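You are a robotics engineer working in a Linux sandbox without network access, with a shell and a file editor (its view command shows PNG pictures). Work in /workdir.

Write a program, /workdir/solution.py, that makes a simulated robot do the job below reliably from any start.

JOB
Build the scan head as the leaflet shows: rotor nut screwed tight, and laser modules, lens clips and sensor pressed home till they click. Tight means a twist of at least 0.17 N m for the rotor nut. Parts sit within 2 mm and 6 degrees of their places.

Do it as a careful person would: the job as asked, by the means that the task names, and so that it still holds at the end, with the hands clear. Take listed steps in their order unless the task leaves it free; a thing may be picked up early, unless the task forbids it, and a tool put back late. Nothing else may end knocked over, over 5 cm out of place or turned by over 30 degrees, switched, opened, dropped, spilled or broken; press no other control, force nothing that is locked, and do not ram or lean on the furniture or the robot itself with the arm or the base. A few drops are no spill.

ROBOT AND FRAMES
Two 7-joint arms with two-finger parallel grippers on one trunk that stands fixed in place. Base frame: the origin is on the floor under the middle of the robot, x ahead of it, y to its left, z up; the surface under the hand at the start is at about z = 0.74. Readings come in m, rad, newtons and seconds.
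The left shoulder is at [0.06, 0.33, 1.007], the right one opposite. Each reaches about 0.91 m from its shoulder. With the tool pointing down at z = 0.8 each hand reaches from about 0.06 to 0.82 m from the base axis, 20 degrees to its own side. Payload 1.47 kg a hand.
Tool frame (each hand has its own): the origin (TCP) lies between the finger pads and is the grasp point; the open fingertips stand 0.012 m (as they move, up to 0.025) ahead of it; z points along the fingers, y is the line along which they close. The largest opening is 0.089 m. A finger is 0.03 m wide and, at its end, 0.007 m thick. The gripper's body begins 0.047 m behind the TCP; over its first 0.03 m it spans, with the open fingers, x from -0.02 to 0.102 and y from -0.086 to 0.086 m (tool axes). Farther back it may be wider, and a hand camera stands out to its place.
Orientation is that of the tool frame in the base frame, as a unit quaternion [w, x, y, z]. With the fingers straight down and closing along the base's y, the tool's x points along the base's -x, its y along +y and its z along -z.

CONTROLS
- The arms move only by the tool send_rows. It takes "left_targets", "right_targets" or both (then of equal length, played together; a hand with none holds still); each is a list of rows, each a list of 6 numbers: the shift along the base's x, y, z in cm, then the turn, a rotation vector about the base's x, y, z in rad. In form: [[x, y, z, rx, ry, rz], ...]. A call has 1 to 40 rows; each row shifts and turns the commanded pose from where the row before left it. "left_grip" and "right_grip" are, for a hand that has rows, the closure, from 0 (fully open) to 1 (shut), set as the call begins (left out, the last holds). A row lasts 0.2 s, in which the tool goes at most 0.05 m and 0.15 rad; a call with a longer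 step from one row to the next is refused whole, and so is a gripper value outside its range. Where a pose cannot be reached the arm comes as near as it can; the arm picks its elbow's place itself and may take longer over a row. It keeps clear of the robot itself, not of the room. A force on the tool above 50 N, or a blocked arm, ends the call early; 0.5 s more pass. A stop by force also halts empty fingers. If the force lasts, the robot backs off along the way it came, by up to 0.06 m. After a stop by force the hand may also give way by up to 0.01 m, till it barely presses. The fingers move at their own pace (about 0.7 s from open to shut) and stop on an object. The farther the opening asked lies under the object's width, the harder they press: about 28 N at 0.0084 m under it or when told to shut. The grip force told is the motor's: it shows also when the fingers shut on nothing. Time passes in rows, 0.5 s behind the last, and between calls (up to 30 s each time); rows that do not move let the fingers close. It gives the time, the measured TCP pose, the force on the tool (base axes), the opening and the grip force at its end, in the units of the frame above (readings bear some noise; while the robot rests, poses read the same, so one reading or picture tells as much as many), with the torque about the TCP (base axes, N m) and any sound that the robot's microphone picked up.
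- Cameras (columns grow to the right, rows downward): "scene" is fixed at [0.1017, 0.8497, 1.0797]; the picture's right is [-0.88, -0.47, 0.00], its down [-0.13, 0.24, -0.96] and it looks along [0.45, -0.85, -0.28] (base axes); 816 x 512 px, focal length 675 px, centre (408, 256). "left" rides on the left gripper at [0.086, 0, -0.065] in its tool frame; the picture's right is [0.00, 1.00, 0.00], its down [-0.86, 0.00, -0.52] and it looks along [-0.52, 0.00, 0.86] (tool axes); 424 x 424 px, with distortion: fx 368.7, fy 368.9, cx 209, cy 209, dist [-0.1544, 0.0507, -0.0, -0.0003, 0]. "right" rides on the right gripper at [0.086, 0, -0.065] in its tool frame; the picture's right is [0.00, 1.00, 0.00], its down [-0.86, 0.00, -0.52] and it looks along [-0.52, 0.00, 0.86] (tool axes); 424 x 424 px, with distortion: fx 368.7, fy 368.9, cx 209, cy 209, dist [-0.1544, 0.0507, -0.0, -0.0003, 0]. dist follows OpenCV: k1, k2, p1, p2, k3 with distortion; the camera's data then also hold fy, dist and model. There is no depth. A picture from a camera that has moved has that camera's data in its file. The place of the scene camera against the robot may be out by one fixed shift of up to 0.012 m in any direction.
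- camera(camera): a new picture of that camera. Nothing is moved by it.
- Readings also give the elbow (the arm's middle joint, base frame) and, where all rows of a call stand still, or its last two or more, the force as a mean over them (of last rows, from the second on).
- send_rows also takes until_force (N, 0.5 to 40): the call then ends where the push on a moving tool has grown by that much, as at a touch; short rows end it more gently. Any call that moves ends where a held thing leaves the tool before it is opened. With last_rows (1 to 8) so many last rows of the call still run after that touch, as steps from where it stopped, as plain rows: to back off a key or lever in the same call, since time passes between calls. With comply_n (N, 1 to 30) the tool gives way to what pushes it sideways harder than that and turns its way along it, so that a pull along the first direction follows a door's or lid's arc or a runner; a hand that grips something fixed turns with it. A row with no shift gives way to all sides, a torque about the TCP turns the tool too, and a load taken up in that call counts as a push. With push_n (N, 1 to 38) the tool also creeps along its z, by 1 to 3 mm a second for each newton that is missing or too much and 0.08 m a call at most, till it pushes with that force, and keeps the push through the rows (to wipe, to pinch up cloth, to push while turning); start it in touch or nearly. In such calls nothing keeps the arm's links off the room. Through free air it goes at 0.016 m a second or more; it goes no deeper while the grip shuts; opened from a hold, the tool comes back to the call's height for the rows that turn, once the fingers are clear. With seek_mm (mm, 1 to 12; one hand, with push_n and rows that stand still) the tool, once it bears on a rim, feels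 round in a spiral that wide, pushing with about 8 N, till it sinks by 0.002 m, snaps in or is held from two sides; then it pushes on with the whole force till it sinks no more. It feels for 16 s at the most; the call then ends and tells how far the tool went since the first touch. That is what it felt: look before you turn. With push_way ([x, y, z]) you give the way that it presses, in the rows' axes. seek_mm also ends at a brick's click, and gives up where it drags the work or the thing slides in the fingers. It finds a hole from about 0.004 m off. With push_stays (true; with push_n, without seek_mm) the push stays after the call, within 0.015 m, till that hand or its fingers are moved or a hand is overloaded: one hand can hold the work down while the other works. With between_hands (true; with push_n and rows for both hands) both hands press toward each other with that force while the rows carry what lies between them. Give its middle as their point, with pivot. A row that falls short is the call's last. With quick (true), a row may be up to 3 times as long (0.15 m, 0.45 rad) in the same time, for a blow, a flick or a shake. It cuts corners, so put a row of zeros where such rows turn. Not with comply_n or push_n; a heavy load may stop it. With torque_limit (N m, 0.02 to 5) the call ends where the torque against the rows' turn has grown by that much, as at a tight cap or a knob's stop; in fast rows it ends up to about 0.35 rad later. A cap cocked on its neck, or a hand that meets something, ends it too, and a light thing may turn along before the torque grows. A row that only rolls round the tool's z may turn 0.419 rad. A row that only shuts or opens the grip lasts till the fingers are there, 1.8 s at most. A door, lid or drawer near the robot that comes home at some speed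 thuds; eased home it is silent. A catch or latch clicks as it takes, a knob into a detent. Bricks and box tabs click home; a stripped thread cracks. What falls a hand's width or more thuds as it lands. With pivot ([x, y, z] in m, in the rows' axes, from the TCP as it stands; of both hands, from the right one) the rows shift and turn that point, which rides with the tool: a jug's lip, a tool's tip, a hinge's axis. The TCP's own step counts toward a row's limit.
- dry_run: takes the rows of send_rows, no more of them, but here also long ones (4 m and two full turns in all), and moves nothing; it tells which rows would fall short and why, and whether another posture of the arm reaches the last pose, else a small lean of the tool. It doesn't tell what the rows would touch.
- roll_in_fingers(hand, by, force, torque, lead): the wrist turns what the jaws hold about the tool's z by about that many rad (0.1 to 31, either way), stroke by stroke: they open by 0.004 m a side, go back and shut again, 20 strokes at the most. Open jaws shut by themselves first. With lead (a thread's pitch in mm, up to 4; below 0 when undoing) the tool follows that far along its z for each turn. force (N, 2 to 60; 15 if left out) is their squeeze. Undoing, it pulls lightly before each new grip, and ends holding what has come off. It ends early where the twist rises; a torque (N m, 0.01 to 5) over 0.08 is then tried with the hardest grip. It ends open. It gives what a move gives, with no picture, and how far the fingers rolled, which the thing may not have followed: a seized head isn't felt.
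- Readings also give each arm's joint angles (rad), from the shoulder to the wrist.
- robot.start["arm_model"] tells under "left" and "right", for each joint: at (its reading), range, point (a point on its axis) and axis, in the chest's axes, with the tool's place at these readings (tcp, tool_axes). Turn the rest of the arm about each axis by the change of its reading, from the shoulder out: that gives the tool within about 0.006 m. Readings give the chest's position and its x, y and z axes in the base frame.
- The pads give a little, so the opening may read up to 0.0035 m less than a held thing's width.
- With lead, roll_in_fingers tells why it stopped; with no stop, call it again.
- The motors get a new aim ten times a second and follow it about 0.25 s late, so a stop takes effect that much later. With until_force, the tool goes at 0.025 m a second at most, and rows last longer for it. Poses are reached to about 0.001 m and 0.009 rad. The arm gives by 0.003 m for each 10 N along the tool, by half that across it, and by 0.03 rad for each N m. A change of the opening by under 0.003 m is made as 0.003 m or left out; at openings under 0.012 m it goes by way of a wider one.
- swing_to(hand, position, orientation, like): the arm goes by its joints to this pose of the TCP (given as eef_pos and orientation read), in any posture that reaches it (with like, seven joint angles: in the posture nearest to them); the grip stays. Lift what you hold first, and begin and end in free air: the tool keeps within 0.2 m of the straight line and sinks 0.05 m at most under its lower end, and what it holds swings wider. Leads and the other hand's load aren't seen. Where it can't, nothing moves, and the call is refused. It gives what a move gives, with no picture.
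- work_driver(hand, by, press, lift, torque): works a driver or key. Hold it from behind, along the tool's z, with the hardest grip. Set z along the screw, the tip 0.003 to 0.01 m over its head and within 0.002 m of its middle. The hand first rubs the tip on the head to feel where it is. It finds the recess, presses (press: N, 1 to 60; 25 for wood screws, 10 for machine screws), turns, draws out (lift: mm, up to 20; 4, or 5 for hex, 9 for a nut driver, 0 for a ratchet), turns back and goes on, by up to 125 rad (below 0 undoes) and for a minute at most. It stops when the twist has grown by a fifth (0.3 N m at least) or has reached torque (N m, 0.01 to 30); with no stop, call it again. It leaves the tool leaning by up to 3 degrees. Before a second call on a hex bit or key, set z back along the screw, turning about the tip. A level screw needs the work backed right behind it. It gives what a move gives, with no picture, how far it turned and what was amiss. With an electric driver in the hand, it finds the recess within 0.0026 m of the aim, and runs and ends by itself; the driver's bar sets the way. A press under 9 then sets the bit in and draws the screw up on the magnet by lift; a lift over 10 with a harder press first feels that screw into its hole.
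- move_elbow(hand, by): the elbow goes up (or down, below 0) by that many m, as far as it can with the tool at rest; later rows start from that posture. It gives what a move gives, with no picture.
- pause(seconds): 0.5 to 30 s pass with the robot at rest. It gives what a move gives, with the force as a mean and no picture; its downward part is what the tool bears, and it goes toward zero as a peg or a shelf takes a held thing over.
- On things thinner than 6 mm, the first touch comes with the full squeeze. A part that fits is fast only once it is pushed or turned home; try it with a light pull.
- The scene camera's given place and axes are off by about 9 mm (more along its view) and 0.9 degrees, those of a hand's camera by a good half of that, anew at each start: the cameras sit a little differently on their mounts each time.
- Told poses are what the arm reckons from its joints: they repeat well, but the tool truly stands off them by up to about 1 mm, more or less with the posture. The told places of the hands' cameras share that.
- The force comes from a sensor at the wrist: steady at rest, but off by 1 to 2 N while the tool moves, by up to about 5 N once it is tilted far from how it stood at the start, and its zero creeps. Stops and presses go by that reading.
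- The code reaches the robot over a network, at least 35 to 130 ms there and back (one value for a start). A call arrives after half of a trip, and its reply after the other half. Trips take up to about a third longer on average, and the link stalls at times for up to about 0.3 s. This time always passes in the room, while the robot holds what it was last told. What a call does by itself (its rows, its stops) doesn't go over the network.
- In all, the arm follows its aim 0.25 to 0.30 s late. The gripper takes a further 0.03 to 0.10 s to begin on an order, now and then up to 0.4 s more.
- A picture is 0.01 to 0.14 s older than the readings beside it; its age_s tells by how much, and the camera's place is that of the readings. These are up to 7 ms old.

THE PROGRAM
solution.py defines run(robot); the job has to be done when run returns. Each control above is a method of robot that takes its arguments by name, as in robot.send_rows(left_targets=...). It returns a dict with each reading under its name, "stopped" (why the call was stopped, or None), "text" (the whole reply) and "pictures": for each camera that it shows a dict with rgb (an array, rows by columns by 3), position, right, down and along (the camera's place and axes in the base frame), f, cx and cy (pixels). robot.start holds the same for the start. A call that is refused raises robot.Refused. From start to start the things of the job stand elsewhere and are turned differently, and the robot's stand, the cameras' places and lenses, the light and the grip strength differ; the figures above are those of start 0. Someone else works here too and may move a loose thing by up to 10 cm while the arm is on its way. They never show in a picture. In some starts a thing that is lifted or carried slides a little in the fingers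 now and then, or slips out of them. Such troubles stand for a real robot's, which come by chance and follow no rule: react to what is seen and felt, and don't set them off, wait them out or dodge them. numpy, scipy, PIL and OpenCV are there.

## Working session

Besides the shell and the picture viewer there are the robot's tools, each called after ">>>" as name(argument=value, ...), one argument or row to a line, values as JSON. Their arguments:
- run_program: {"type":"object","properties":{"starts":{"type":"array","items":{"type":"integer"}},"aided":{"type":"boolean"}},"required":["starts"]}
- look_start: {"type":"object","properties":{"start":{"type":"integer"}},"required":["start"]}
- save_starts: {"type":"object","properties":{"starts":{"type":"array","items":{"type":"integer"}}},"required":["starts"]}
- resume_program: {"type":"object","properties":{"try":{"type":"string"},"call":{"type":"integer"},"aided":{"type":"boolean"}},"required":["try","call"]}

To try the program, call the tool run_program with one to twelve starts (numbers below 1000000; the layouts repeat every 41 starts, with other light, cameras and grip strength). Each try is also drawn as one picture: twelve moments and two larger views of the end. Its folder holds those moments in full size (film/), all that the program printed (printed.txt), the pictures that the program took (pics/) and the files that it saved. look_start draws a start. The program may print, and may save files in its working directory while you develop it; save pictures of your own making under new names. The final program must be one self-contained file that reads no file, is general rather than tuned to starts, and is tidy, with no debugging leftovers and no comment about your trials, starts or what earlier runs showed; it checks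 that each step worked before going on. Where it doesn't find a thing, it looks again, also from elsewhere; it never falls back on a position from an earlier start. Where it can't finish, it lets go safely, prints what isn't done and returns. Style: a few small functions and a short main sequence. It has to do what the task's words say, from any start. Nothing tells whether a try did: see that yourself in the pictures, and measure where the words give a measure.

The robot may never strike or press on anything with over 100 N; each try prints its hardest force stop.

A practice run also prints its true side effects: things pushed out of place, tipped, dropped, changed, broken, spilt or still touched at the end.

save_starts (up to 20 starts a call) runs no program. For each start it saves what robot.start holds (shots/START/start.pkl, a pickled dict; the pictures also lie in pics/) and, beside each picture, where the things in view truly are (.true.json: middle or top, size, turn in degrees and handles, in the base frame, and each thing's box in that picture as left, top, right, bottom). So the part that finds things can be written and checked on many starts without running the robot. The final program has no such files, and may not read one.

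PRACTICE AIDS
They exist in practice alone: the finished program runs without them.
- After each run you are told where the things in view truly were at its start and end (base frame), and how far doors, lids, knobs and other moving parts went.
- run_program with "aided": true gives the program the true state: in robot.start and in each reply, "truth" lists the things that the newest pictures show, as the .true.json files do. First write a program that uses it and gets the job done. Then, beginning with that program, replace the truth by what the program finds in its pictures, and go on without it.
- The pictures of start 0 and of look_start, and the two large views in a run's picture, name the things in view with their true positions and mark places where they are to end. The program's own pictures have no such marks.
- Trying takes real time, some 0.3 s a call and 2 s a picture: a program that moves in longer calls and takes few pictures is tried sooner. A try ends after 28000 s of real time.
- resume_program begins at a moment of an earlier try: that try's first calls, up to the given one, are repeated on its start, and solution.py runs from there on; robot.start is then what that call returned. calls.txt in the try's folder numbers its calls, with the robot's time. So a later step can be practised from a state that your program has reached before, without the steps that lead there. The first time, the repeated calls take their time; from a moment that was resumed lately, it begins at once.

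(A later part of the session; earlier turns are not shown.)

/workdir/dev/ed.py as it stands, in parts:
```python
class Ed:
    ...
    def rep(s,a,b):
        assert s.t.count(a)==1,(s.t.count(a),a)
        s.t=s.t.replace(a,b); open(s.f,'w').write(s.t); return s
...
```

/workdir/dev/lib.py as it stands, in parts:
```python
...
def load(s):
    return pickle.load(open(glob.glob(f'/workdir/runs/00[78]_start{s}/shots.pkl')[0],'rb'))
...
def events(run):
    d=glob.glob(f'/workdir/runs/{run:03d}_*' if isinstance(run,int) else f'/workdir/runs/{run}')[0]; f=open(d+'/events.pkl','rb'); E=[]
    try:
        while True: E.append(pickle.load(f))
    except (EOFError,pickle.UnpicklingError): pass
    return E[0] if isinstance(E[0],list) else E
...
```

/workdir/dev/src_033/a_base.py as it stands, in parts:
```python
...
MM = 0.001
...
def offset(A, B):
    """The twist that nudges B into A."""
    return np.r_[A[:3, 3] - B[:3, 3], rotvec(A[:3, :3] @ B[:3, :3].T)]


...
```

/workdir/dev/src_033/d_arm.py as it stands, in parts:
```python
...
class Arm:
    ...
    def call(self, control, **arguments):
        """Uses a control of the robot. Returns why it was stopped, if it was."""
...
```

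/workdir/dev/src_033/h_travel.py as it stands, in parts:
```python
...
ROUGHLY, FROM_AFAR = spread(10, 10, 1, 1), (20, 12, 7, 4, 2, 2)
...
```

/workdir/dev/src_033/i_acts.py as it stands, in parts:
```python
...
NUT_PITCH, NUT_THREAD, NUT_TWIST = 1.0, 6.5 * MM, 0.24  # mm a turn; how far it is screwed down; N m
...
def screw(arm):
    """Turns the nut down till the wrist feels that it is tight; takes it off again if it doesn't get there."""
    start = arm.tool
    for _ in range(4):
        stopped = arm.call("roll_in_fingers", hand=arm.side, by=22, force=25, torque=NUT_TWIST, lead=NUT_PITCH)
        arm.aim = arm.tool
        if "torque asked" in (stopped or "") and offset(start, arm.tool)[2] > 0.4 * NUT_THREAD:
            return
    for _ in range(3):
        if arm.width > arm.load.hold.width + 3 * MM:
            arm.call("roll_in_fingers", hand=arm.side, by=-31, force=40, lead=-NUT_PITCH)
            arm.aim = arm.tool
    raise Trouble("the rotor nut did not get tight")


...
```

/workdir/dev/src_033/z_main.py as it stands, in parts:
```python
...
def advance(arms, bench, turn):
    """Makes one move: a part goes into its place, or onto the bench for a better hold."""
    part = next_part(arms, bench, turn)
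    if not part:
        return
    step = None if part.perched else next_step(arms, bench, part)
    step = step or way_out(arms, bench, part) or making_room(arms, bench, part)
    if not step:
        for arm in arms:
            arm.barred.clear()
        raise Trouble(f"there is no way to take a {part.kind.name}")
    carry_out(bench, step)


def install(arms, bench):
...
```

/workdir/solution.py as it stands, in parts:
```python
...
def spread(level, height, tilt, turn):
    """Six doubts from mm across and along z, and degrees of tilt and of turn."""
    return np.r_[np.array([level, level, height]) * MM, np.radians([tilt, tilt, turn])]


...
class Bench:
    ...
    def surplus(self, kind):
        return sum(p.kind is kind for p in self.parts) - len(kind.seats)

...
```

```bash
cd /workdir/runs/033_start83; sed -n 470,492p log.txt | cut -c1-230; cd ..; for d in 03[0-3]_start*; do echo -n "$d: "; grep -B1 " roll " $d/log.txt | head -6 | sed -E 's/.*p=\[ *[-0-9.]+ +[-0-9.]+ +([0-9.]+) *\].*w=[0-9.]+(.*)/\1\2/' | sed -E 's/STOP the twist at the wrist rose to the torque asked for/TQ/; s/fingers rolled://; s/\| strokes.*//' | cut -c1-40 | tr '\n' '|' ; echo; done
```

```text
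 > install [] n=568 real=1009 cpu=198
  > inspect ['rotor nut'] n=568 real=1009 cpu=198
  > next_step ['rotor nut'] n=570 real=1012 cpu=198
   step ('right', 'lean', 0, 0, 'w', 0.0234, 'place', 0, 0.12, 'at [ 652.93 -316.19  747.64] up [-0.  0.  1.] to [ 614.   -226.23  786.61]')
  > pick ['right', 'rotor nut'] n=570 real=1016 cpu=201
   #571 send r 1 {'right_grip': 0.62} t=1181 p=[ 641.5 -320.1  845.3] F=[-0.9 -0.1 -0.1] M=[ 0.01 -0.13 -0.01] w=33.2  
   #574 send r 1 {'until_force': 8} t=1189 p=[ 652.8 -315.9  802.9] F=[-0.5 -0.3  0.1] M=[ 0.03 -0.08  0.  ] w=32.9  
   fit[pick] pic#575 share=0.98/64 moved=[ 0.5   0.57 -0.13 -0.01 -0.02  2.96] truth-prior=[-1.93  2.19  0.36] tilt=0 yaw=-85.0
   #576 send r 2 {'until_force': 5} t=1191 p=[ 653.5 -315.9  767.1] F=[-0.6 -0.4  0.6] M=[ 0.06 -0.09  0.  ] w=32.9  
   #577 send r 1 {'right_grip': 1.0} t=1192 p=[ 653.7 -315.8  767.7] F=[-0.8 -0.1  1.4] M=[ 0.   -0.12 -0.01] w=23.6  
  > bring_in ['right'] n=577 real=1021 cpu=201
  > put_in ['right'] n=577 real=1021 cpu=201
   #581 send r 1 {'until_force': 8} t=1202 p=[ 614.4 -226.2  836.1] F=[-0.8 -0.1  0. ] M=[ 0.01 -0.12 -0.02] w=23.6  
   fit[plate_shift] pic#582 share=0.92/333 moved=[ 0.31 -0.23  0.25 -0.05  0.15 -0.06] 
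   SLIDE rotor nut tool frame [ 0.36  1.75 -0.09] tilt 0
   #583 send r 6 {'until_force': 4} t=1204 p=[ 614.3 -226.   823.1] F=[-0.5 -0.1  0.5] M=[ 0.   -0.05 -0.02] w=23.6 STOP the force on the tool changed by as much as was asked 
   #584 send r 1 {'push_n': 8, 'seek_mm': 3} t=1213 p=[ 615.2 -225.5  820.2] F=[ 0.6  0.9 -0.9] M=[ 0.   -0.12 -0.09] w=23.2 STOP it sank and bears again, or is held from two sides the right tool went since the first touch: [0.001
   > screw ['right'] n=584 real=1037 cpu=202
    #585 roll r 0 {'by': 22, 'force': 25, 'torque': 0.24, 'lead': 1.0} t=1272 p=[ 614.2 -226.4  820.1] F=[-0.6 -0.1 -0.1] M=[ 0.01 -0.1  -0.01] w=35.3  fingers rolled: 16.057 | strokes: 6
    #586 roll r 0 {'by': 22, 'force': 25, 'torque': 0.24, 'lead': 1.0} t=1332 p=[ 614.3 -226.3  818.9] F=[-0.1  0.   0.3] M=[-0.01 -0.03 -0.01] w=35.7  fingers rolled: 15.708 | strokes: 6
    #587 roll r 0 {'by': 22, 'force': 25, 'torque': 0.24, 'lead': 1.0} t=1375 p=[ 613.1 -226.4  819.6] F=[-0.8  0.   0.2] M=[-0.02 -0.13 -0.01] w=35.7 STOP the twist at the wrist rose to the torque asked for fingers rolled: 6.336 
    #588 roll r 0 {'by': 22, 'force': 25, 'torque': 0.24, 'lead': 1.0} t=1422 p=[ 614.2 -226.9  819.8] F=[-0.1 -0.2 -0.2] M=[ 0.02 -0.02 -0.01] w=35.7 STOP the twist at the wrist rose to the torque asked for fingers rolled: 6.353 
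    #589 roll r 0 {'by': -31, 'force': 40, 'lead': -1.0} t=1495 p=[ 613.5 -226.1  821.7] F=[ 0.  -0.5  0. ] M=[ 0.06 -0.01  0.01] w=35.7  fingers rolled: -16.598 | strokes: 7
030_start60:    > screw ['right'] n=663 real=1661 cpu|817.8 STOP the grip shut on nothing  3.4|817.8 STOP the jaws are shut, and hold n|817.8 STOP the jaws are shut, and hold n|817.8 STOP the jaws are shut, and hold n|
030_start61:    > screw ['right'] n=519 real=1121 cpu|819.4   21.118 |816.4   15.708 |815.8 TQ  1.082 |
030_start62:    > screw ['right'] n=674 real=1603 cpu|819.   16.232 |815.6   15.708 |814.5 TQ  5.393 |
030_start63:    > screw ['right'] n=723 real=1601 cpu|819.4   17.279 |816.5   16.232 |816.3 TQ  4.503 |
030_start64:    > screw ['right'] n=569 real=1414 cpu|818.8   19.024 |815.5   15.708 |814.8 TQ  2.321 |
030_start65:    > screw ['right'] n=575 real=1089 cpu|818.2   21.118 |816.   16.057 |815.6 TQ  0.716 |
030_start66:    > screw ['right'] n=602 real=1343 cpu|818.5   21.118 |815.6   15.533 |814.6 TQ  1.466 |
030_start67:    > screw ['right'] n=525 real=1059 cpu|818.2   19.199 |815.1   15.533 |813.3 TQ  6.336 |
031_start101:    > screw ['right'] n=650 real=2164 cpu|819.5   17.104 |818.2   15.708 |817.5 TQ  4.939 |
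031_start102:    > screw ['right'] n=668 real=2069 cpu|816.   19.548 |813.9   15.533 |813.2 TQ  2.304 |
031_start68:    > screw ['right'] n=492 real=1189 cpu|818.7   19.199 |815.1   15.708 |814.3 TQ  2.304 |
031_start69:    > screw ['right'] n=639 real=1919 cpu|818.3   21.118 |814.9   16.406 |814.5 TQ  0.367 |
031_start70:    > screw ['right'] n=523 real=1266 cpu|817.9   19.373 |815.3   15.533 |814.2 TQ  2.321 |
031_start71:    > screw ['right'] n=512 real=1222 cpu|821.   17.104 |819.2   15.708 |818. TQ  4.974 |
031_start72: 
031_start73:    > screw ['right'] n=549 real=1308 cpu|817.3   19.199 |814.5   15.708 |813.4 TQ  2.321 |
032_start72:    > screw ['right'] n=535 real=1426 cpu|818.2   19.024 |815.5   15.708 |814.1 TQ  3.194 |
032_start74:    > screw ['right'] n=545 real=1391 cpu|818.5   19.199 |815.4   15.708 |814.3 TQ  2.304 |
032_start75:    > screw ['right'] n=547 real=1362 cpu|817.7   21.118 |814.7   15.533 |813.8 TQ  3.176 |
032_start76:    > screw ['right'] n=550 real=1434 cpu|817.4   16.057 |813.4   15.708 |812. TQ  5.585 |
032_start77: 
032_start78:    > screw ['right'] n=542 real=1446 cpu|818.9   19.199 |815.2   15.708 |813.7 TQ  2.304 |
032_start79:    > screw ['right'] n=764 real=2050 cpu|819.6   19.024 |816.4   18.85 |816.1 TQ  0.297 |
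032_start80:    > screw ['right'] n=976 real=2437 cpu|819.   17.453 |815.8   15.708 |813.8 TQ  4.503 |
033_start77:    > screw ['right'] n=546 real=1120 cpu|818.1   17.279 |814.4   15.708 |813.1 TQ  4.957 |
033_start83:    > screw ['right'] n=584 real=1037 cpu|820.1   16.057 |818.9   15.708 |819.6 TQ  6.336 |819.8 TQ  6.353 |821.7   -16.598 |
033_start84:    > screw ['right'] n=534 real=1033 cpu|820.1   19.024 |818.1   15.708 |817.7 TQ  3.194 |
033_start85:    > screw ['left'] n=514 real=917 cpu=1|818.6   17.279 |815.2   15.882 |814.1 TQ  4.52 |
033_start86:    > screw ['right'] n=485 real=910 cpu=|816.7   18.85 |812.9   18.85 |813.7 TQ  0.175 |
033_start87:    > screw ['right'] n=552 real=998 cpu=|818.5   21.118 |814.5   15.708 |814.3 TQ  0.698 |
033_start88:    > screw ['right'] n=516 real=983 cpu=|820.5   15.708 |818.2   16.406 |816.9 TQ  5.393 |
033_start89:    > screw ['right'] n=554 real=1036 cpu|819.1   17.977 |815.5   15.708 |814.5 TQ  4.032 |
```

```bash
cd /workdir/dev; cat src/d_arm.py src/h_travel.py; python - <<'E'
import pickle
ev=pickle.load(open('/workdir/runs/033_start83/events.pkl','rb'))
print(type(ev), len(ev))
for e in ev:
    s=str(e)[:60]
    if 'roll_in' in str(e)[:400]:
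        print({k:(v if k!='pictures' else None) for k,v in e.items()} if isinstance(e,dict) else str(e)[:3000]); break
E
```

```text
# ---------------------------------------------------------------- arms

OPEN = 0.0888
LEEWAY = (0.14, 0.14, 0.14, 0.06, 0.14, 0.14, 0.14)  # rad that each joint keeps off its limits


class Arm:
    """One arm: its readings, its kinematics and its plain moves."""

    def __init__(self, robot, side):
        self.robot, self.side, self.reply = robot, side, robot.start
        model = robot.start["arm_model"][side]
        chest = pose(robot.start["chest position"], np.array(robot.start["chest axes"]).T)
        self.zero, self.limits = np.array(model["at"]), np.array(model["range"])
        self.pivots, self.axes = apply(chest, np.array(model["point"])), np.array(model["axis"]) @ chest[:3, :3].T
        self.end = chest @ pose(model["tcp"], np.array(model["tool_axes"]).T)
        self.shoulder, self.aim, self.correction = self.pivots[0], self.tool, np.eye(4)
        self.other, self.load, self.parked, self.heard = None, None, False, ""
        self.barred = []  # postures that have just failed

    def reading(self, name):
        return np.array(self.reply[f"{self.side}_{name}"])

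    @property
    def tool(self):
        turn = Rotation.from_quat(np.roll(self.reading("orientation"), -1))
        return pose(self.reading("eef_pos"), turn.as_matrix())

    @property
    def width(self):
        return float(self.reading("width"))

    def chain(self, joints):
        """For rows of joint angles: the tool's poses, and the joints' places and axes."""
        turns = rot((self.axes * (joints - self.zero)[..., None]).reshape(-1, 3)).reshape(-1, 7, 3, 3)
        T, pivots, axes = np.tile(np.eye(4), (len(joints), 1, 1)), [], []
        for i, (pivot, axis) in enumerate(zip(self.pivots, self.axes)):
            pivots.append(T[:, :3, :3] @ pivot + T[:, :3, 3])
            axes.append(T[:, :3, :3] @ axis)
            T[:, :3, :3] = T[:, :3, :3] @ turns[:, i]
            T[:, :3, 3] = pivots[-1] - T[:, :3, :3] @ pivot
        return T @ self.end, np.stack(pivots, 1), np.stack(axes, 1)

    def postures(self, goals):
        """An elbow-up posture for each tool pose, the wrist's place in it, and whether it is a good one."""
        out = goals[:, :3, 3] - 0.2 * goals[:, :3, 2] - self.shoulder
        joints = np.tile([0, 0.3, 0, 1.6, 0, 1.2, 0], (len(goals), 1))
        joints[:, 0] = np.arctan2(out[:, 1], out[:, 0]) * self.axes[0, 2]
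        roll = self.chain(joints)[0].transpose(0, 2, 1)[:, :3, :3] @ goals[:, :3, :3]
        joints[:, 6] = -np.arctan2(roll[:, 1, 0] - roll[:, 0, 1], roll[:, 0, 0] + roll[:, 1, 1])
        for _ in range(10):
            tools, pivots, axes = self.chain(joints)
            turn = rotvec(goals[:, :3, :3] @ tools[:, :3, :3].transpose(0, 2, 1))
            error = np.c_[goals[:, :3, 3] - tools[:, :3, 3], 0.2 * turn]
            effect = np.concatenate([np.cross(axes, tools[:, None, :3, 3] - pivots), 0.2 * axes], 2)
            effect[:, 2] = 0  # the upper arm doesn't roll
            damped = effect.transpose(0, 2, 1) @ effect + 1e-4 * np.eye(6)
            step = (effect @ np.linalg.solve(damped, error[..., None]))[..., 0]
            joints += step / np.maximum(1, abs(step).max(1, keepdims=True) / 0.7)
        joints[:, 6] = (joints[:, 6] + np.pi) % (2 * np.pi) - np.pi
        wrist = pivots[:, 5]
        good = (norm(error, axis=1) < MM) & (norm(wrist - self.shoulder, axis=1) < 0.64) & (wrist[:, 0] > 0.14)
        good &= (np.minimum(joints - self.limits[:, 0], self.limits[:, 1] - joints) > LEEWAY).all(1)
        for barred in self.barred:
            good &= abs(joints - barred).max(1) > 0.2
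        return joints, wrist, good & (joints[:, 5] > 0.25) & (joints[:, 0] < 1.4)

    def call(self, control, **arguments):
        """Uses a control of the robot. Returns why it was stopped, if it was."""
        try:
            self.reply = getattr(self.robot, control)(**arguments)
        except self.robot.Refused as refusal:
            raise NoWay(refusal)
        self.heard += self.reply.get("heard", "")
        return self.reply["stopped"]

    def move(self, *path, **options):
        """Goes straight from pose to pose."""
        rows, scale = [], np.repeat([100, 1], 3)
        for T in path:
            way = offset(T, self.aim)
            for left in range(int(max(norm(way[:3]) / 0.04, norm(way[3:]) / 0.1)) + 1, 0, -1):
                row = offset(T, self.aim) * scale / left
                rows.append(np.r_[row[:3].round(2), row[3:].round(3)])
                self.aim = nudged(self.aim, rows[-1] / scale)
        stopped = self.call("send_rows", **{f"{self.side}_targets": np.array(rows).tolist()}, **options)
        if stopped or "push_n" in options:
            self.aim = self.tool
        return stopped

    def grip(self, width):
        self.move(self.aim, **{f"{self.side}_grip": float(np.clip(1 - width / OPEN, 0, 1))})

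    def swing(self, goal, joints):
        stopped = self.call("swing_to", hand=self.side, position=goal[:3, 3].tolist(), like=joints.tolist(),
                            orientation=np.roll(Rotation.from_matrix(goal[:3, :3]).as_quat(), 1).tolist())
        self.aim = self.tool if stopped else goal
        return stopped

    def look(self):
        picture = self.robot.camera(camera=self.side)["pictures"][self.side]
        return View(picture, self.width, self.correction, self.side)


# ---------------------------------------------------------------- getting about

STRIDE = np.array([0.9, 0.9, 0.9, 0.9, 0.9, 0.9, 3])  # rad a joint in one swing


@dataclass
class Load:
    part: Part
    hold: Hold
    T: np.ndarray  # the part's pose in the tool frame


def bulk(arm):
    """Points all over the hand and what it holds, in the tool frame."""
    held = [apply(arm.load.T, arm.load.part.kind.outline[::4])] if arm.load else []
    return np.vstack([*hand_points(round(arm.width, 3), 0), *held])


def headroom(arm, relief, tools, wrists):
    return np.minimum(relief.room(moved(tools, bulk(arm)), 0.012), relief.room(wrists[:, None], 0.06) - 0.06)


def route(arm, relief, goal, height):
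    """The lowest free way from over the tool to over the goal: its two ends, and postures along it."""
    ends, drawn_in = np.array([arm.aim, goal]), np.array([0, -0.4, 0, 1.2, 0, 1.5, 0])
    lowest = moved(ends, bulk(arm))[..., 2].min(1)
    for detour, level in product((False, True), BENCH_Z + np.arange(height, 0.3, 0.02)):
        tops = np.array([raised(T, rise * (rise > 0.008)) for T, rise in zip(ends, level - lowest)])
        (first, last), _, good = arm.postures(tops)
        if np.allclose(tops[0], arm.aim):
            first = arm.reading("joint angles")
        stops = [first, *[drawn_in + q * (1, 0, 0, 0, 0, 0, 1) for q in (first, last) if detour], last]
        path = np.vstack([np.linspace(a, b, 16 * int(max(abs(b - a) / STRIDE) + 1) + 1)[1:]
                          for a, b in zip(stops, stops[1:])])
        tools, pivots, _ = arm.chain(np.vstack([first, path]))
        if (good[1] and pivots[:, 5, 0].min() > 0.1 and headroom(arm, relief, tools, pivots[:, 5]).min() > 0.014
                and moved(tools, bulk(arm))[..., 2].min() > BENCH_Z + height - 0.012):
            return tops, path[15::16]
    raise NoWay("there is no free way")


def check(stopped):
    if stopped:
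        raise Trouble(f"a move was stopped: {stopped}")


def travel(arm, bench, goal, parking=False):
    """Takes the tool up, across and down to a pose, with the other arm out of the way."""
    if not parking:
        park(arm.other, bench)
    arm.parked, relief = False, bench.relief(arm.load and arm.load.part)
    for height in (0.05, 0.09, 0.15):
        with suppress(NoWay):
            (start, end), postures = route(arm, relief, goal, height)
            if not np.allclose(start, arm.aim):
                check(arm.move(start))
            for T, joints in zip([*arm.chain(postures)[0][:-1], end], postures):
                check(arm.swing(T, joints))
            return np.allclose(end, goal) or check(arm.move(goal, until_force=8))
    arm.barred.append(arm.postures(goal[None])[0][0])
    raise NoWay("there is no free way")


def park(arm, bench):
    if not arm.parked:
        side = np.sign(arm.shoulder[1])
        travel(arm, bench, pose([0.27, 0.58 * side, 1.05], rot(Z * -0.9 * side) @ DOWN), parking=True)
        arm.parked = True


def look_at(arms, bench, spot, distance, pitches=(0, 0.25, 0.5), yaws=range(0, 360, 15)):
    """A picture of a spot from the handiest side that gives a free view; None if there is none."""
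    ranks, pitches = np.r_[:len(pitches), 5, 6], (*pitches, -0.2, -0.45)  # a far spot is seen only at a slant
    turns = np.array([rot(Z * np.radians(yaw)) @ rot(Y * pitch) @ DOWN for pitch in pitches for yaw in yaws])
    tools = np.array([pose(spot - R @ (MOUNT[:3, 3] + distance * MOUNT[:3, 2]), R) for R in turns])
    relief, options = bench.relief(), []
    sight_lines = spot + (moved(tools, MOUNT[None, :3, 3]) - spot) * np.linspace(0.2, 0.6, 12)[:, None]
    costs = np.repeat(ranks, len(yaws)) + 3 * (relief.room(sight_lines, 0.012) < 0.012)
    for arm in arms:
        joints, wrists, good = arm.postures(tools)
        good &= headroom(arm, relief, tools, wrists) > 0.025
        effort = 0.3 * abs(joints - arm.reading("joint angles")).max(1) + 3 * norm(spot - arm.shoulder)
        options += [(cost, arm, T) for cost, T in zip((costs + effort)[good], tools[good])]
    for _, arm, T in sorted(options, key=lambda option: option[0])[:40:8]:
        try:
            travel(arm, bench, T)
            return arm.look()
        except Trouble:
            continue


# ---------------------------------------------------------------- looking round

ROUGHLY, FROM_AFAR = spread(10, 10, 1, 1), (20, 12, 7, 4, 2, 2)


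def first_sight(arms):
    """The plate's rough pose, from where the hands start, high over the bench, or else from round there."""
    views = []
    for shift in (0 * Y, 0.12 * Y, -0.24 * Y, 0.12 * Y - 0.1 * X):
        for arm in arms:
            check(arm.move(pose(shift) @ arm.aim))
            views.append(arm.look())
        plate = find_plate(views)
        if any(fit(BASE_PLATE, plate, [view], [], ROUGHLY, FROM_AFAR).evidence > 10 for view in views):
            return plate
    raise Lost("the base plate was not found")


def calibrate(arm, bench):
    """Finds the camera's true seat on the hand, and the plate, from pictures of the plate from all sides."""
    spot, sightings = apply(bench.plate, np.array([-0.05 * np.sign(arm.shoulder[1]), -0.02, 0])), []
    for count, pitch in enumerate((0.5, -0.1, 0.2, -0.1, 0.2, 0.5, -0.1, 0.2)):
        view = look_at([arm], bench, spot, 0.22, (pitch, pitch / 2), np.arange(-30, 31, 15) + 90 * count)
        found = view and fit(BASE_PLATE, bench.plate, [view], [], ROUGHLY, FROM_AFAR)
        if found and found.share > 0.7:
            sightings.append((view, found))
            arm.correction, bench.plate = calibrated(sightings, bench.plate)
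            bench.frame = bench.plate
        if len(sightings) == 4:
            return
    if len(sightings) < 2:
        raise Lost("the base plate was not seen clearly")


def survey(arms, bench):
    """Calibrates both cameras, and finds the leaflet and the loose parts."""
    views = []
    for arm, side in zip(arms, (-1, 1)):
        calibrate(arm, bench)
        for x, y in ((0.03, -0.08), (0.03, 0.19), (0.3, 0.17), (0.3, -0.07)):
            views.append(look_at([arm], bench, apply(bench.plate, np.array([side * x, y, 0])), 0.34, (0.5, 0.3)))
    bench.leaflets = [find_leaflet([view for view in views[1::4] + views[2::4] if view], bench.plate)]
    for view in filter(None, views):
        bench.notice(view)
    for kind in KINDS:
        if bench.surplus(kind) < 0:
            search(arms, bench, kind)


def plate_shift(views, bench, others):
    """What takes the plate from where it is noted to where the pictures of one hand show it; None if they don't."""
    found = fit(BASE_PLATE, bench.plate, views, others, spread(2, 1, 0.3, 0.3), (8, 5, 3, 2))
    return found.T @ inv(bench.plate) if found.share > 0.45 else None


def follow_plate(arms, bench):
    """Looks whether the plate, which stands loose, has been shifted, and notes where it is now with its parts."""
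    view = look_at(arms, bench, bench.plate[:3, 3], 0.3)
    fitted = [(part, inv(bench.plate) @ part.T) for part in bench.parts if part.place is not None]
    for T in (bench.plate, find_plate([view])) if view else ():
        others = [(part.kind.model, T @ place) for part, place in fitted]
        found = fit(BASE_PLATE, T, [view], others, spread(10, 0.1, 0.01, 3), FROM_AFAR)
        if found.share > 0.75:
            if (abs(offset(found.T, bench.plate)) > spread(2.5, 2.5, 1, 1)).any():
                bench.plate = found.T
                for part, place in fitted:
                    part.T = bench.plate @ place
            return


def all_round(arms, bench, spot):
    """Pictures of a spot from four sides, their poses put right by the plate that they show."""
    views = [look_at(arms, bench, spot, 0.25, (0.25, 0.1, 0.45), range(yaw - 30, yaw + 31, 15))
             for yaw in (0, 90, 180, 270)]
    for own in filter(None, ([view for view in views if view and view.side == arm.side] for arm in arms)):
        shift = plate_shift(own, bench, bench.scene()[1:])
        for view in own if shift is not None else ():
            view.T = inv(shift) @ view.T
    return list(filter(None, views))


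def hunt(arms, bench, kind, spot, reach):
    """Notes and returns a part that lies anyhow within reach of a spot, on the plate too; None if there is none."""
    spot = np.r_[spot[:2], BENCH_Z + 0.028]
    views = all_round(arms, bench, spot)
    for found in fallen_poses(views, kind, spot, reach, bench.scene(), bench.furniture()) if len(views) > 1 else []:
        flat = kind.settled(found.T)
        part = Part(kind, found.T, perched=True) if flat is None else Part(kind, flat)
        if found.evidence > 4 and bench.admits(part):
            bench.parts.append(part)
            return part


def sits_right(part, views, bench, place):
    found = fit(part.kind.model, place, views, bench.scene(part), spread(2, 2, 6, 3), (6, 4, 3, 2, 2))
    shift = apply(found.T, part.kind.middle) - apply(place, part.kind.middle)
    return found.evidence >= 0 and norm(shift) < 3 * MM and norm(offset(found.T, place)[3:]) < np.radians(6)


def review(arms, bench, parts):
    """Looks whether parts sit right in their places; those that don't are to be taken out again."""
    parts = [part for part in parts if part.place is not None]
    views = parts and all_round(arms, bench, np.mean([part.middle for part in parts], 0))
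    for part in parts:
        if views and not sits_right(part, views, bench, part.T):
            part.place, part.perched = None, True


def reconsidered(ranked, part, view, bench):
    """Guesses at a part, weighed with one more picture; with fresh ones as long as none convinces."""
    others, rivals = bench.scene(part), coloured(part.kind.colours)
    ranked = distinct([weighed(guess, view, others) for guess in ranked], 4 * MM, 4)
    for kinds, enough in [(rivals, 3)] if bench.surplus(part.kind) > 0 else [([part.kind], SURE), (rivals, 3)]:
        if not ranked or ranked[0].evidence < enough:
            noted = weighed(Guess(part.kind, part.T, 0), view, others)
            ranked = distinct([noted, *guesses(view, part.middle, kinds, others, True)], 4 * MM, 4)
    return ranked


def close_look(arms, bench, part):
    """The likeliest guess at a part from close by, and from more sides if in doubt; also the last picture."""
    top = np.degrees(np.arctan2(part.T[1, 2], part.T[0, 2]))  # one that lies tells most from the side of its top
    ranked, views = [], []
    for turns, distance in (([180], 0.19), ([0], 0.19), ([90, 270], 0.21), ([45, 135, 225, 315], 0.28)):
        yaws = top + np.add.outer(turns, range(-40, 41, 20)).ravel()
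        view = look_at(arms, bench, part.middle, distance, (0, 0.2, 0.45), yaws)
        if view:
            views.append(view)
            ranked = reconsidered(ranked, part, view, bench)
            lead = [guess.evidence for guess in ranked] + [0]
            if lead[0] > max(lead[1] + 0.9, SURE) or (lead[0] < 0.5 and len(views) > 1):
                break
    return (ranked[0], views[-1]) if views else (None, None)


def inspect(arms, bench, part):
    """Settles what a loose part is and how it lies. Returns it; None if it is gone."""
    if part.perched:
        bench.lose(part)
        part = hunt(arms, bench, part.kind, part.middle, 0.025)
        if not part or part.perched:
            return part
    best, view = close_look(arms, bench, part)
    there = best and best.evidence > SURE and bench.covers(apply(best.T, best.kind.middle))
    if there:
        part.kind, part.T = best.kind, best.T
        bench.parts = [p for p in bench.parts if p is part or p.place is not None or not p.clashes(part)]
    else:
        bench.lose(part)
        bench.blanks.append(part.middle)
    if view:
        bench.notice(view, part)
    return part if there else None


def search(arms, bench, kind):
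    """Looks for a missing part: among those of which there are too many, then outward from where one was lost."""
    spots = apply(bench.frame, np.array(list(product(np.linspace(-0.38, 0.38, 5), (-0.13, 0.02, 0.17, 0.3), [-0.014]))))
    spots = [np.r_[bench.lost[:2], BENCH_Z], *sorted(spots, key=lambda spot: norm(spot - bench.lost))]
    for pitches, first, last in (((0.4, 0.2), 0, 345), ((0, 0.2), 30, 150), ((0, 0.2), 210, 330)):
        for part in bench.loose():
            if part in bench.parts and bench.surplus(part.kind) > 0 > bench.surplus(kind):
                inspect(arms, bench, part)
        for count, spot in enumerate(spots):
            if bench.surplus(kind) >= 0:
                return
            view = look_at(arms, bench, spot, 0.29, pitches, range(first, last + 1, 15))
            if view:
                bench.notice(view)
            if bench.upset and bench.surplus(kind) < 0 and count < 12:
                hunt(arms, bench, kind, spot, 0.1)
        bench.upset = True
<class 'dict'> 5
```

```bash
cd /workdir/dev; cat wrap.py | head -90; python - <<'E'
import pickle
ev=pickle.load(open('/workdir/runs/033_start83/events.pkl','rb'))
for k,v in ev.items(): print(k, type(v), len(v) if hasattr(v,'__len__') else v)
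E
sed -n 585,588p /workdir/runs/033_start83/calls.txt | cut -c1-600; tail -5 /workdir/runs/033_start83/printed.txt
```

```text
# ================================================================ DEV ONLY
import pickle as _pk, time as _tm, traceback as _tb, os as _os
np.set_printoptions(precision=2, suppress=True, linewidth=200)
_LOG = open('log.txt', 'w');  _T0 = _tm.time(); _C0 = _tm.process_time()
class _Ev:
    f = open('events.pkl', 'wb')
    def append(s, e): _pk.dump(e, s.f); s.f.flush()
_EV = _Ev()
class _S: n = 0; depth = 0; bench = None; arms = None; clock = 0; truth = None; pic = None
def log(*a): print(' ' * _S.depth, *a, file=_LOG, flush=True)
def _mm(A, B):
    o = offset(A, B); return np.r_[o[:3] * 1e3, np.degrees(o[3:])]
class _Proxy:
    def __init__(s, r): s.r = r; s.start = r.start; s.Refused = r.Refused
    def __getattr__(s, name):
        def call(**k):
            try: r = getattr(s.r, name)(**k)
            except s.r.Refused as e:
                _S.n += 1; _EV.append(dict(n=_S.n, call='refused')); log(f'#{_S.n} {name} REFUSED {e}', {a: np.round(b, 3).tolist() if a != 'hand' else b for a, b in k.items()}, 'from', [a.reading('joint angles') for a in _S.arms or () if a.side == k.get('hand')]); raise
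            _S.n += 1; side = k.get('hand') or k.get('camera') or ('left' if 'left_targets' in k else 'right')
            if name == 'camera':
                _S.pic = _S.n; _EV.append(dict(n=_S.n, call=name, side=side, pic=dict(r['pictures'][side]), truth=r.get('truth'), arm=[dict(width=a.width, correction=a.correction) for a in _S.arms or () if a.side == side]))
                if r.get('truth') is not None: _S.truth = r['truth']
                return r
            if name == 'dry_run': return r
            _S.clock = r.get('clock', _S.clock)
            _EV.append(dict(n=_S.n, call=name, side=side, args=k, reply={a: b for a, b in r.items() if a not in ('pictures',)}))
            extra = {a: b for a, b in k.items() if not a.endswith('targets') and a not in ('hand', 'position', 'orientation', 'like')}
            tail = [l for l in r['text'].split('\n') if l.strip() and not l.startswith(('left_', 'right_', 'clock', 'chest', 'truth', 'stopped', 'left joints', 'right joints'))]
            extra = {a: round(b, 2) if isinstance(b, float) else b for a, b in extra.items()}
            if name != 'swing_to' and (extra or tail) or r['stopped']:
                log(f"#{_S.n} {name[:4]} {side[0]} {len(k.get(side + '_targets', []))} {extra or ''} t={_S.clock:.0f} p={np.array(r[side + '_eef_pos']) * 1e3} F={np.array(r[side + '_contact_force'])} M={np.array(r[side + '_wrist_torque'])} w={r[side + '_width'] * 1e3:.1f}",
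                    f"STOP {r['stopped'].split(': ', 1)[-1].split('; the commanded')[0]}" if r['stopped'] else '', ' | '.join(tail)[:500])
            return r
        return call
def _trace(name, after=None):
    f = globals()[name]
    def g(*a, **k):
        what = [x.kind.name if isinstance(x, Part) else x.name if isinstance(x, Kind) else x.side if isinstance(x, Arm) else None for x in a]
        log(f'> {name} {[w for w in what if w]} n={_S.n} real={_tm.time() - _T0:.0f} cpu={_tm.process_time() - _C0:.0f}'); _S.depth += 1
        try:
            r = f(*a, **k)
            if after: after(r, *a, **k)
            return r
        except Trouble as e:
            log('TROUBLE', name, e); raise
        finally: _S.depth -= 1
    globals()[name] = g
_fit = fit
def fit(model, T, views, others, *a, **k):
    r = _fit(model, T, views, others, *a, **k)
    import sys
    caller = sys._getframe(1).f_code.co_name
    if caller not in ('<listcomp>', 'fallen_poses', 'guesses', 'notice', '<genexpr>', 'weighed'):
        kind = next((K for K in KINDS if K.model is model), None); true = ''
        if kind and _S.truth:
            c = apply(T, kind.middle); t = min(_S.truth, key=lambda t: norm(c - t['centre']))
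            if norm(c - t['centre']) < 0.03: true = f"truth-prior={(t['centre'] - c) * 1e3} tilt={t['tilt']} yaw={t['yaw']}"
        log(f'fit[{caller}] pic#{_S.pic} share={r.share:.2f}/{r.expected} moved={_mm(r.T, T)} {true}')
        names = {id(K.model): K.name for K in KINDS}; names[id(BASE_PLATE)] = 'plate'
        _EV.append(dict(n=_S.n, call='fit', caller=caller, pic=_S.pic, pics=[v.dev_pic for v in views], model=names[id(model)], T0=T, T=r.T, doubt=r.doubt, share=r.share, cam=views[-1].T, told=views[-1].told,
                        width=views[-1].dev_width, others=[(names[id(m)], P) for m, P in others], args=a))
    return r
_vi = View.__init__
def _vinit(s, picture, width, correction, side): _vi(s, picture, width, correction, side); s.dev_width = width; s.dev_pic = _S.pic
View.__init__ = _vinit
def _state():
    b = _S.bench
    return dict(n=_S.n, plate=b.plate, leaflets=b.leaflets, parts=[{**vars(p), 'kind': KINDS.index(p.kind)} for p in b.parts], start=_S.start,
                arms=[dict(correction=a.correction, parked=a.parked, aim=a.aim, reply={k: v for k, v in a.reply.items() if k != 'pictures'}) for a in _S.arms])
_STATES = {}
def _keep(*a, **k):
    _STATES[_S.n] = _state(); log('state kept at call', _S.n)
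def _restore(robot, path, n):
    st = _pk.load(open(path, 'rb'))[n]; robot.start = st['start']; _S.start = st['start']; _S.n = n
    arms = Arm(robot, 'left'), Arm(robot, 'right'); arms[0].other, arms[1].other = arms[1], arms[0]
    for a, d in zip(arms, st['arms']): vars(a).update(d)
    b = Bench(st['plate']); b.leaflets = st['leaflets']
    for d in st['parts']:
        p = Part(KINDS[d['kind']], d['T']); vars(p).update({k: v for k, v in d.items() if k not in ('kind', 'evidence')}); b.parts.append(p)
    _S.arms, _S.bench = arms, b
    return arms, b
_survey = survey
def survey(arms, bench):
    _S.arms, _S.bench = arms, bench; _survey(arms, bench); log('found', [len(bench.loose(k)) for k in KINDS]); _keep()
def _step(r, arms, bench, part):
    if not r: return log('step None')
    lean = lambda T: round(np.degrees(np.arccos(-(T @ r.hold.G)[2, 2].clip(-1))))
n <class 'int'> 1
call <class 'str'> 9
side <class 'str'> 4
args <class 'dict'> 1
reply <class 'dict'> 25
585 1272.4 s roll_in_fingers
586 1331.8 s roll_in_fingers
587 1374.6 s roll_in_fingers
588 1422.2 s roll_in_fingers
Stopped: a rotor nut could not be put in. Not put in: rotor nut, long scan lens, lens clip, lens clip, sensor
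seated [4, 4, 4, 1, 1, 0, 0, 0, 0] real 12780
```

```bash
cd /workdir/dev; python - <<'E'
import pickle
f=open('/workdir/runs/033_start83/events.pkl','rb')
while True:
    try: e=pickle.load(f)
    except EOFError: break
    if e.get('call')=='roll_in_fingers':
        print({k:v for k,v in e['reply'].items() if k not in('truth',) and not k.startswith(('left','right','chest'))}.keys())
        print({k:v for k,v in e['reply'].items() if k not in('truth','text') and not k.startswith(('left','right','chest'))})
        if e['n']>=587: break
E
for d in /workdir/runs/03[1-3]_start*; do echo "$d $(tail -1 $d/printed.txt) troubles=$(grep -c 'TROUBLE put_in\|TROUBLE pick\|TROUBLE set_down' $d/log.txt) maxloop=$(awk '/> install/{if(n>m)m=n;n=0} /^  > pick/{n++} END{if(n>m)m=n;print m}' $d/log.txt) searches=$(grep -c '> search' $d/log.txt) hunts=$(grep -c '> hunt' $d/log.txt)"; done; nproc; sed -n 90,140p wrap.py
```

```text
dict_keys(['stopped', 'text', 'clock', 'fingers rolled', 'strokes'])
{'stopped': None, 'clock': 1272.4, 'fingers rolled': 16.057, 'strokes': 6}
dict_keys(['stopped', 'text', 'clock', 'fingers rolled', 'strokes'])
{'stopped': None, 'clock': 1331.8, 'fingers rolled': 15.708, 'strokes': 6}
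dict_keys(['stopped', 'text', 'clock', 'fingers rolled', 'strokes'])
{'stopped': 'the twist at the wrist rose to the torque asked for', 'clock': 1374.6, 'fingers rolled': 6.336, 'strokes': 5}
/workdir/runs/031_start101 seated [4, 4, 4, 1, 1, 1, 1, 2, 1] real 2597 troubles=5 maxloop=6 searches=2 hunts=6
/workdir/runs/031_start102 seated [4, 4, 4, 1, 1, 1, 1, 2, 1] real 2514 troubles=5 maxloop=5 searches=0 hunts=4
/workdir/runs/031_start68 seated [4, 4, 4, 1, 1, 1, 1, 2, 1] real 1798 troubles=0 maxloop=4 searches=0 hunts=0
/workdir/runs/031_start69 seated [4, 4, 4, 1, 1, 1, 1, 2, 1] real 2286 troubles=3 maxloop=5 searches=1 hunts=3
/workdir/runs/031_start70 seated [4, 4, 4, 1, 1, 1, 1, 2, 1] real 1775 troubles=0 maxloop=4 searches=0 hunts=0
/workdir/runs/031_start71 seated [4, 4, 4, 1, 1, 1, 1, 2, 1] real 1788 troubles=0 maxloop=4 searches=0 hunts=0
/workdir/runs/031_start72 seated [4, 4, 3, 0, 0, 0, 0, 0, 0] real 1880 troubles=1 maxloop=4 searches=29 hunts=1
/workdir/runs/031_start73 seated [4, 4, 4, 1, 1, 1, 1, 2, 1] real 1944 troubles=1 maxloop=4 searches=1 hunts=1
/workdir/runs/032_start72 seated [4, 4, 4, 1, 1, 1, 1, 2, 1] real 1905 troubles=0 maxloop=4 searches=0 hunts=0
/workdir/runs/032_start74 seated [4, 4, 4, 1, 1, 1, 1, 2, 1] real 2063 troubles=6 maxloop=4 searches=1 hunts=2
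/workdir/runs/032_start75 seated [4, 4, 4, 1, 1, 1, 1, 2, 1] real 1859 troubles=0 maxloop=4 searches=1 hunts=0
/workdir/runs/032_start76 seated [4, 4, 4, 1, 1, 1, 1, 2, 1] real 1942 troubles=0 maxloop=4 searches=0 hunts=0
/workdir/runs/032_start77 seated [4, 4, 0, 0, 0, 0, 0, 0, 0] real 4308 troubles=0 maxloop=3 searches=2 hunts=60
/workdir/runs/032_start78 seated [4, 4, 4, 1, 1, 1, 1, 2, 1] real 2036 troubles=2 maxloop=5 searches=1 hunts=2
/workdir/runs/032_start79 seated [4, 4, 4, 1, 1, 1, 1, 2, 1] real 2563 troubles=4 maxloop=8 searches=3 hunts=5
/workdir/runs/032_start80 seated [4, 4, 4, 1, 1, 1, 1, 2, 1] real 2805 troubles=5 maxloop=16 searches=0 hunts=6
/workdir/runs/033_start77 seated [4, 4, 4, 1, 1, 1, 1, 2, 1] real 1493 troubles=1 maxloop=4 searches=1 hunts=1
/workdir/runs/033_start83 seated [4, 4, 4, 1, 1, 0, 0, 0, 0] real 12780 troubles=30 maxloop=30 searches=0 hunts=0
/workdir/runs/033_start84 seated [4, 4, 4, 1, 1, 1, 1, 2, 1] real 1464 troubles=2 maxloop=4 searches=1 hunts=1
/workdir/runs/033_start85 seated [4, 4, 4, 1, 1, 1, 1, 2, 1] real 1278 troubles=1 maxloop=4 searches=1 hunts=1
/workdir/runs/033_start86 seated [4, 4, 4, 1, 1, 1, 1, 2, 1] real 1309 troubles=0 maxloop=4 searches=0 hunts=0
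/workdir/runs/033_start87 seated [4, 4, 4, 1, 1, 1, 1, 2, 1] real 1386 troubles=0 maxloop=6 searches=1 hunts=0
/workdir/runs/033_start88 seated [4, 4, 4, 1, 1, 1, 1, 2, 1] real 1318 troubles=0 maxloop=4 searches=0 hunts=0
/workdir/runs/033_start89 seated [4, 4, 4, 1, 1, 1, 1, 2, 1] real 1622 troubles=7 maxloop=5 searches=0 hunts=4
2
    lean = lambda T: round(np.degrees(np.arccos(-(T @ r.hold.G)[2, 2].clip(-1))))
    log('step', r and (r.arm.side, 'lean', lean(part.T), lean(r.goal), 'w', float(r.hold.width), 'place', r.place, round(float(r.hold.cost), 2), f'at {part.middle * 1e3} up {part.T[2, :3]} to {r.goal[:3, 3] * 1e3}'))
for _n in ('inspect', 'pick', 'put_in', 'set_down', 'search', 'screw', 'review', 'making_room', 'recover', 'bring_in', 'follow_plate'):
    if _n in globals(): _trace(_n)
_trace('install', _keep); _trace('next_step', _step); _trace('way_out', _step)
def _hunted(r, arms, bench, kind, spot, reach):
    t = r and _S.truth and min(_S.truth, key=lambda t: norm(r.middle - t['centre']))
    log('HUNT', kind.name, reach, r and (r.middle * 1e3, r.T[2, :3], r.perched), t and ((r.middle - t['centre']) * 1e3, t['tilt']))
_trace('hunt', _hunted)
_fp = fallen_poses
def fallen_poses(*a):
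    r = _fp(*a); log(f'fallen views={len(a[0])} ev={r[0].evidence:.1f} {r[1].evidence:.1f} share={r[0].share:.2f}'); return r
_sr = sits_right
def sits_right(*a):
    r = _sr(*a)
    if not r: log('NOTRIGHT', a[0].kind.name, len(a[1]))
    return r
_line_up = line_up
def line_up(arm, bench, place):
    r = _line_up(arm, bench, place); c = apply(arm.tool @ arm.load.T, arm.load.part.kind.middle)
    t = _S.truth and min(_S.truth, key=lambda t: norm(c - t['centre']))
    if t and norm(c - t['centre']) < 0.02: log('SLIDE', arm.load.part.kind.name, 'tool frame', (t['centre'] - c) @ arm.tool[:3, :3] * 1e3, 'tilt', t['tilt'])
    return r
_lose = Bench.lose
def _dlose(s, part): log('LOSE', part.kind.name, part.middle * 1e3); _lose(s, part)
Bench.lose = _dlose
_run = run
def run(robot):
    robot = _Proxy(robot); _S.start = {k: v for k, v in robot.start.items() if k not in ('pictures', 'truth')}
    try:
        globals().get('experiment', _run)(robot)
    except Exception:
        log(_tb.format_exc()[-700:]); print(_tb.format_exc()[-100:])
    finally:
        log(f'END n={_S.n} t={_S.clock} real={_tm.time() - _T0:.0f} cpu={_tm.process_time() - _C0:.0f}')
        if _S.bench: print('seated', [sum(p.kind is k and p.place is not None for p in _S.bench.parts) for k in KINDS], 'real', round(_tm.time() - _T0))
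        _pk.dump(_STATES, open('states.pkl', 'wb'))
```

```bash
cd /workdir/dev; . ./env.sh; grep -h "^ END" /workdir/runs/03[0-3]_start*/log.txt | awk '{print $3,$4}' | sort -t= -k2 -n | tail -12 | tr '\n' ';'
cat > /tmp/e.py <<'E'
from ed import Ed
Ed('src/i_acts.py').rep('''    start = arm.tool
    for _ in range(4):
        stopped = arm.call("roll_in_fingers", hand=arm.side, by=22, force=25, torque=NUT_TWIST, lead=NUT_PITCH)
        arm.aim = arm.tool
        if "torque asked" in (stopped or "") and offset(start, arm.tool)[2] > 0.4 * NUT_THREAD:
            return
''','''    turns = 0
    for _ in range(4):
        stopped = arm.call("roll_in_fingers", hand=arm.side, by=22, force=25, torque=NUT_TWIST, lead=NUT_PITCH)
        arm.aim, turns = arm.tool, turns + arm.reply["fingers rolled"] / (2 * np.pi)
        if "torque asked" in (stopped or "") and turns * NUT_PITCH * MM > 0.7 * NUT_THREAD:  # else it is cocked
            return
''')
E
PYTHONPATH=. python /tmp/e.py; grep -n "class Trouble" -B3 -A14 src/a_base.py; cat build.sh; grep -h "roll .*STOP" /workdir/runs/0[23]*_start*/log.txt | sed -E 's/.*STOP //; s/[-0-9.]+//g' | sort | uniq -c
```

```text
t=1889.8 real=1694;t=1910.0 real=2063;t=1988.2 real=2285;t=2060.0 real=1962;t=2093.2 real=1964;t=2193.0 real=2514;t=2232.8 real=2597;t=2367.7 real=2563;t=2660.1 real=2805;t=2830.9 real=2488;t=3537.3 real=4308;t=13856.7 real=12780;20-X, Y, Z = np.eye(3)
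21-
22-
23:class Trouble(Exception):
24-    """A step did not work out."""
25-
26-
27-class Lost(Exception):
28-    """The job can't be finished."""
29-
30-
31-class NoWay(Trouble):
32-    """The arm can't get there."""
33-
34-
35-# ---------------------------------------------------------------- geometry
36-
37-def rot(vector):
#!/bin/bash
# build.sh            -> clean solution;  build.sh dev [exp.py] -> with logging
cd /workdir/dev
if [ "$1" = dev ]; then cat src/*.py wrap.py $2 > ../solution.py; else cat src/*.py > ../solution.py; fi
python -m py_compile ../solution.py && wc -l ../solution.py
     30 it has come off its thread and is still held fingers rolled:  | strokes: 
      1 the grip shut on nothing fingers rolled:  | strokes: 
      3 the jaws are shut, and hold nothing fingers rolled:  | strokes: 
    124 the twist at the wrist rose to the torque asked for fingers rolled:  | strokes: 
```

```bash
cd /workdir/dev; . ./env.sh
cat > /tmp/e.py <<'E'
from ed import Ed
Ed('src/i_acts.py').rep('arm.reply["fingers rolled"]','arm.reply.get("fingers rolled", 0)')
Ed('src/h_travel.py').rep('''ROUGHLY, FROM_AFAR = spread(10, 10, 1, 1), (20, 12, 7, 4, 2, 2)
''','''ROUGHLY, FROM_AFAR = spread(10, 10, 1, 1), (20, 12, 7, 4, 2, 2)
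PATIENCE = 3600  # s on the robot's clock, after which nothing is looked for or tried over again


def patient(arms):
    return max(arm.reply["clock"] for arm in arms) < PATIENCE
''')
Ed('src/h_travel.py').rep('''            if bench.surplus(kind) >= 0:
                return
''','''            if bench.surplus(kind) >= 0 or not patient(arms):
                return
''')
Ed('src/z_main.py').rep('''                arm.barred.clear()
            return
    raise Lost''','''                arm.barred.clear()
            return
        if setbacks > 2 and not patient(arms):
            break
    raise Lost''')
E
PYTHONPATH=. python /tmp/e.py; ./build.sh; cp -r src src_034; python - <<'E'
import pickle,glob
p=glob.glob('/workdir/shots/*/start.pkl')[0]
s=pickle.load(open(p,'rb')); print(s['clock'])
f=open('/workdir/runs/033_start84/events.pkl','rb')
import collections
c=collections.Counter()
while True:
    try: e=pickle.load(f)
    except EOFError: break
    if 'reply' in e: c[(e['call'],'clock' in e['reply'])]+=1
print(c)
E
python -m pyflakes ../solution.py; grep -n "open(\|print(" ../solution.py; head -22 ../solution.py
```

```text
1643 ../solution.py
0.0
Counter({('send_rows', True): 365, ('swing_to', True): 226, ('roll_in_fingers', True): 3})
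1641:        print(f"Stopped: {reason}. Not put in:", ", ".join(kind.name for kind in (bench.due() if bench else KINDS)))
"""Builds the scan head: mirrors, collimators, lasers, rotor, long lens, clips and sensor.

Every part is found by fitting its shape to the hand cameras' pictures, stood upright if it
lies, lined up with its place by sight, and put in by feel. Poses are 4 x 4 matrices in the
base frame, in m; shapes are drawn in mm.
"""
from contextlib import suppress
from dataclasses import dataclass
from functools import cache
from itertools import combinations, product

import cv2
import numpy as np
from numpy.linalg import inv, norm
from scipy.optimize import least_squares
from scipy.spatial.distance import cdist
from scipy.spatial.transform import Rotation

MM = 0.001
X, Y, Z = np.eye(3)
python3.13: No module named pyflakes
```

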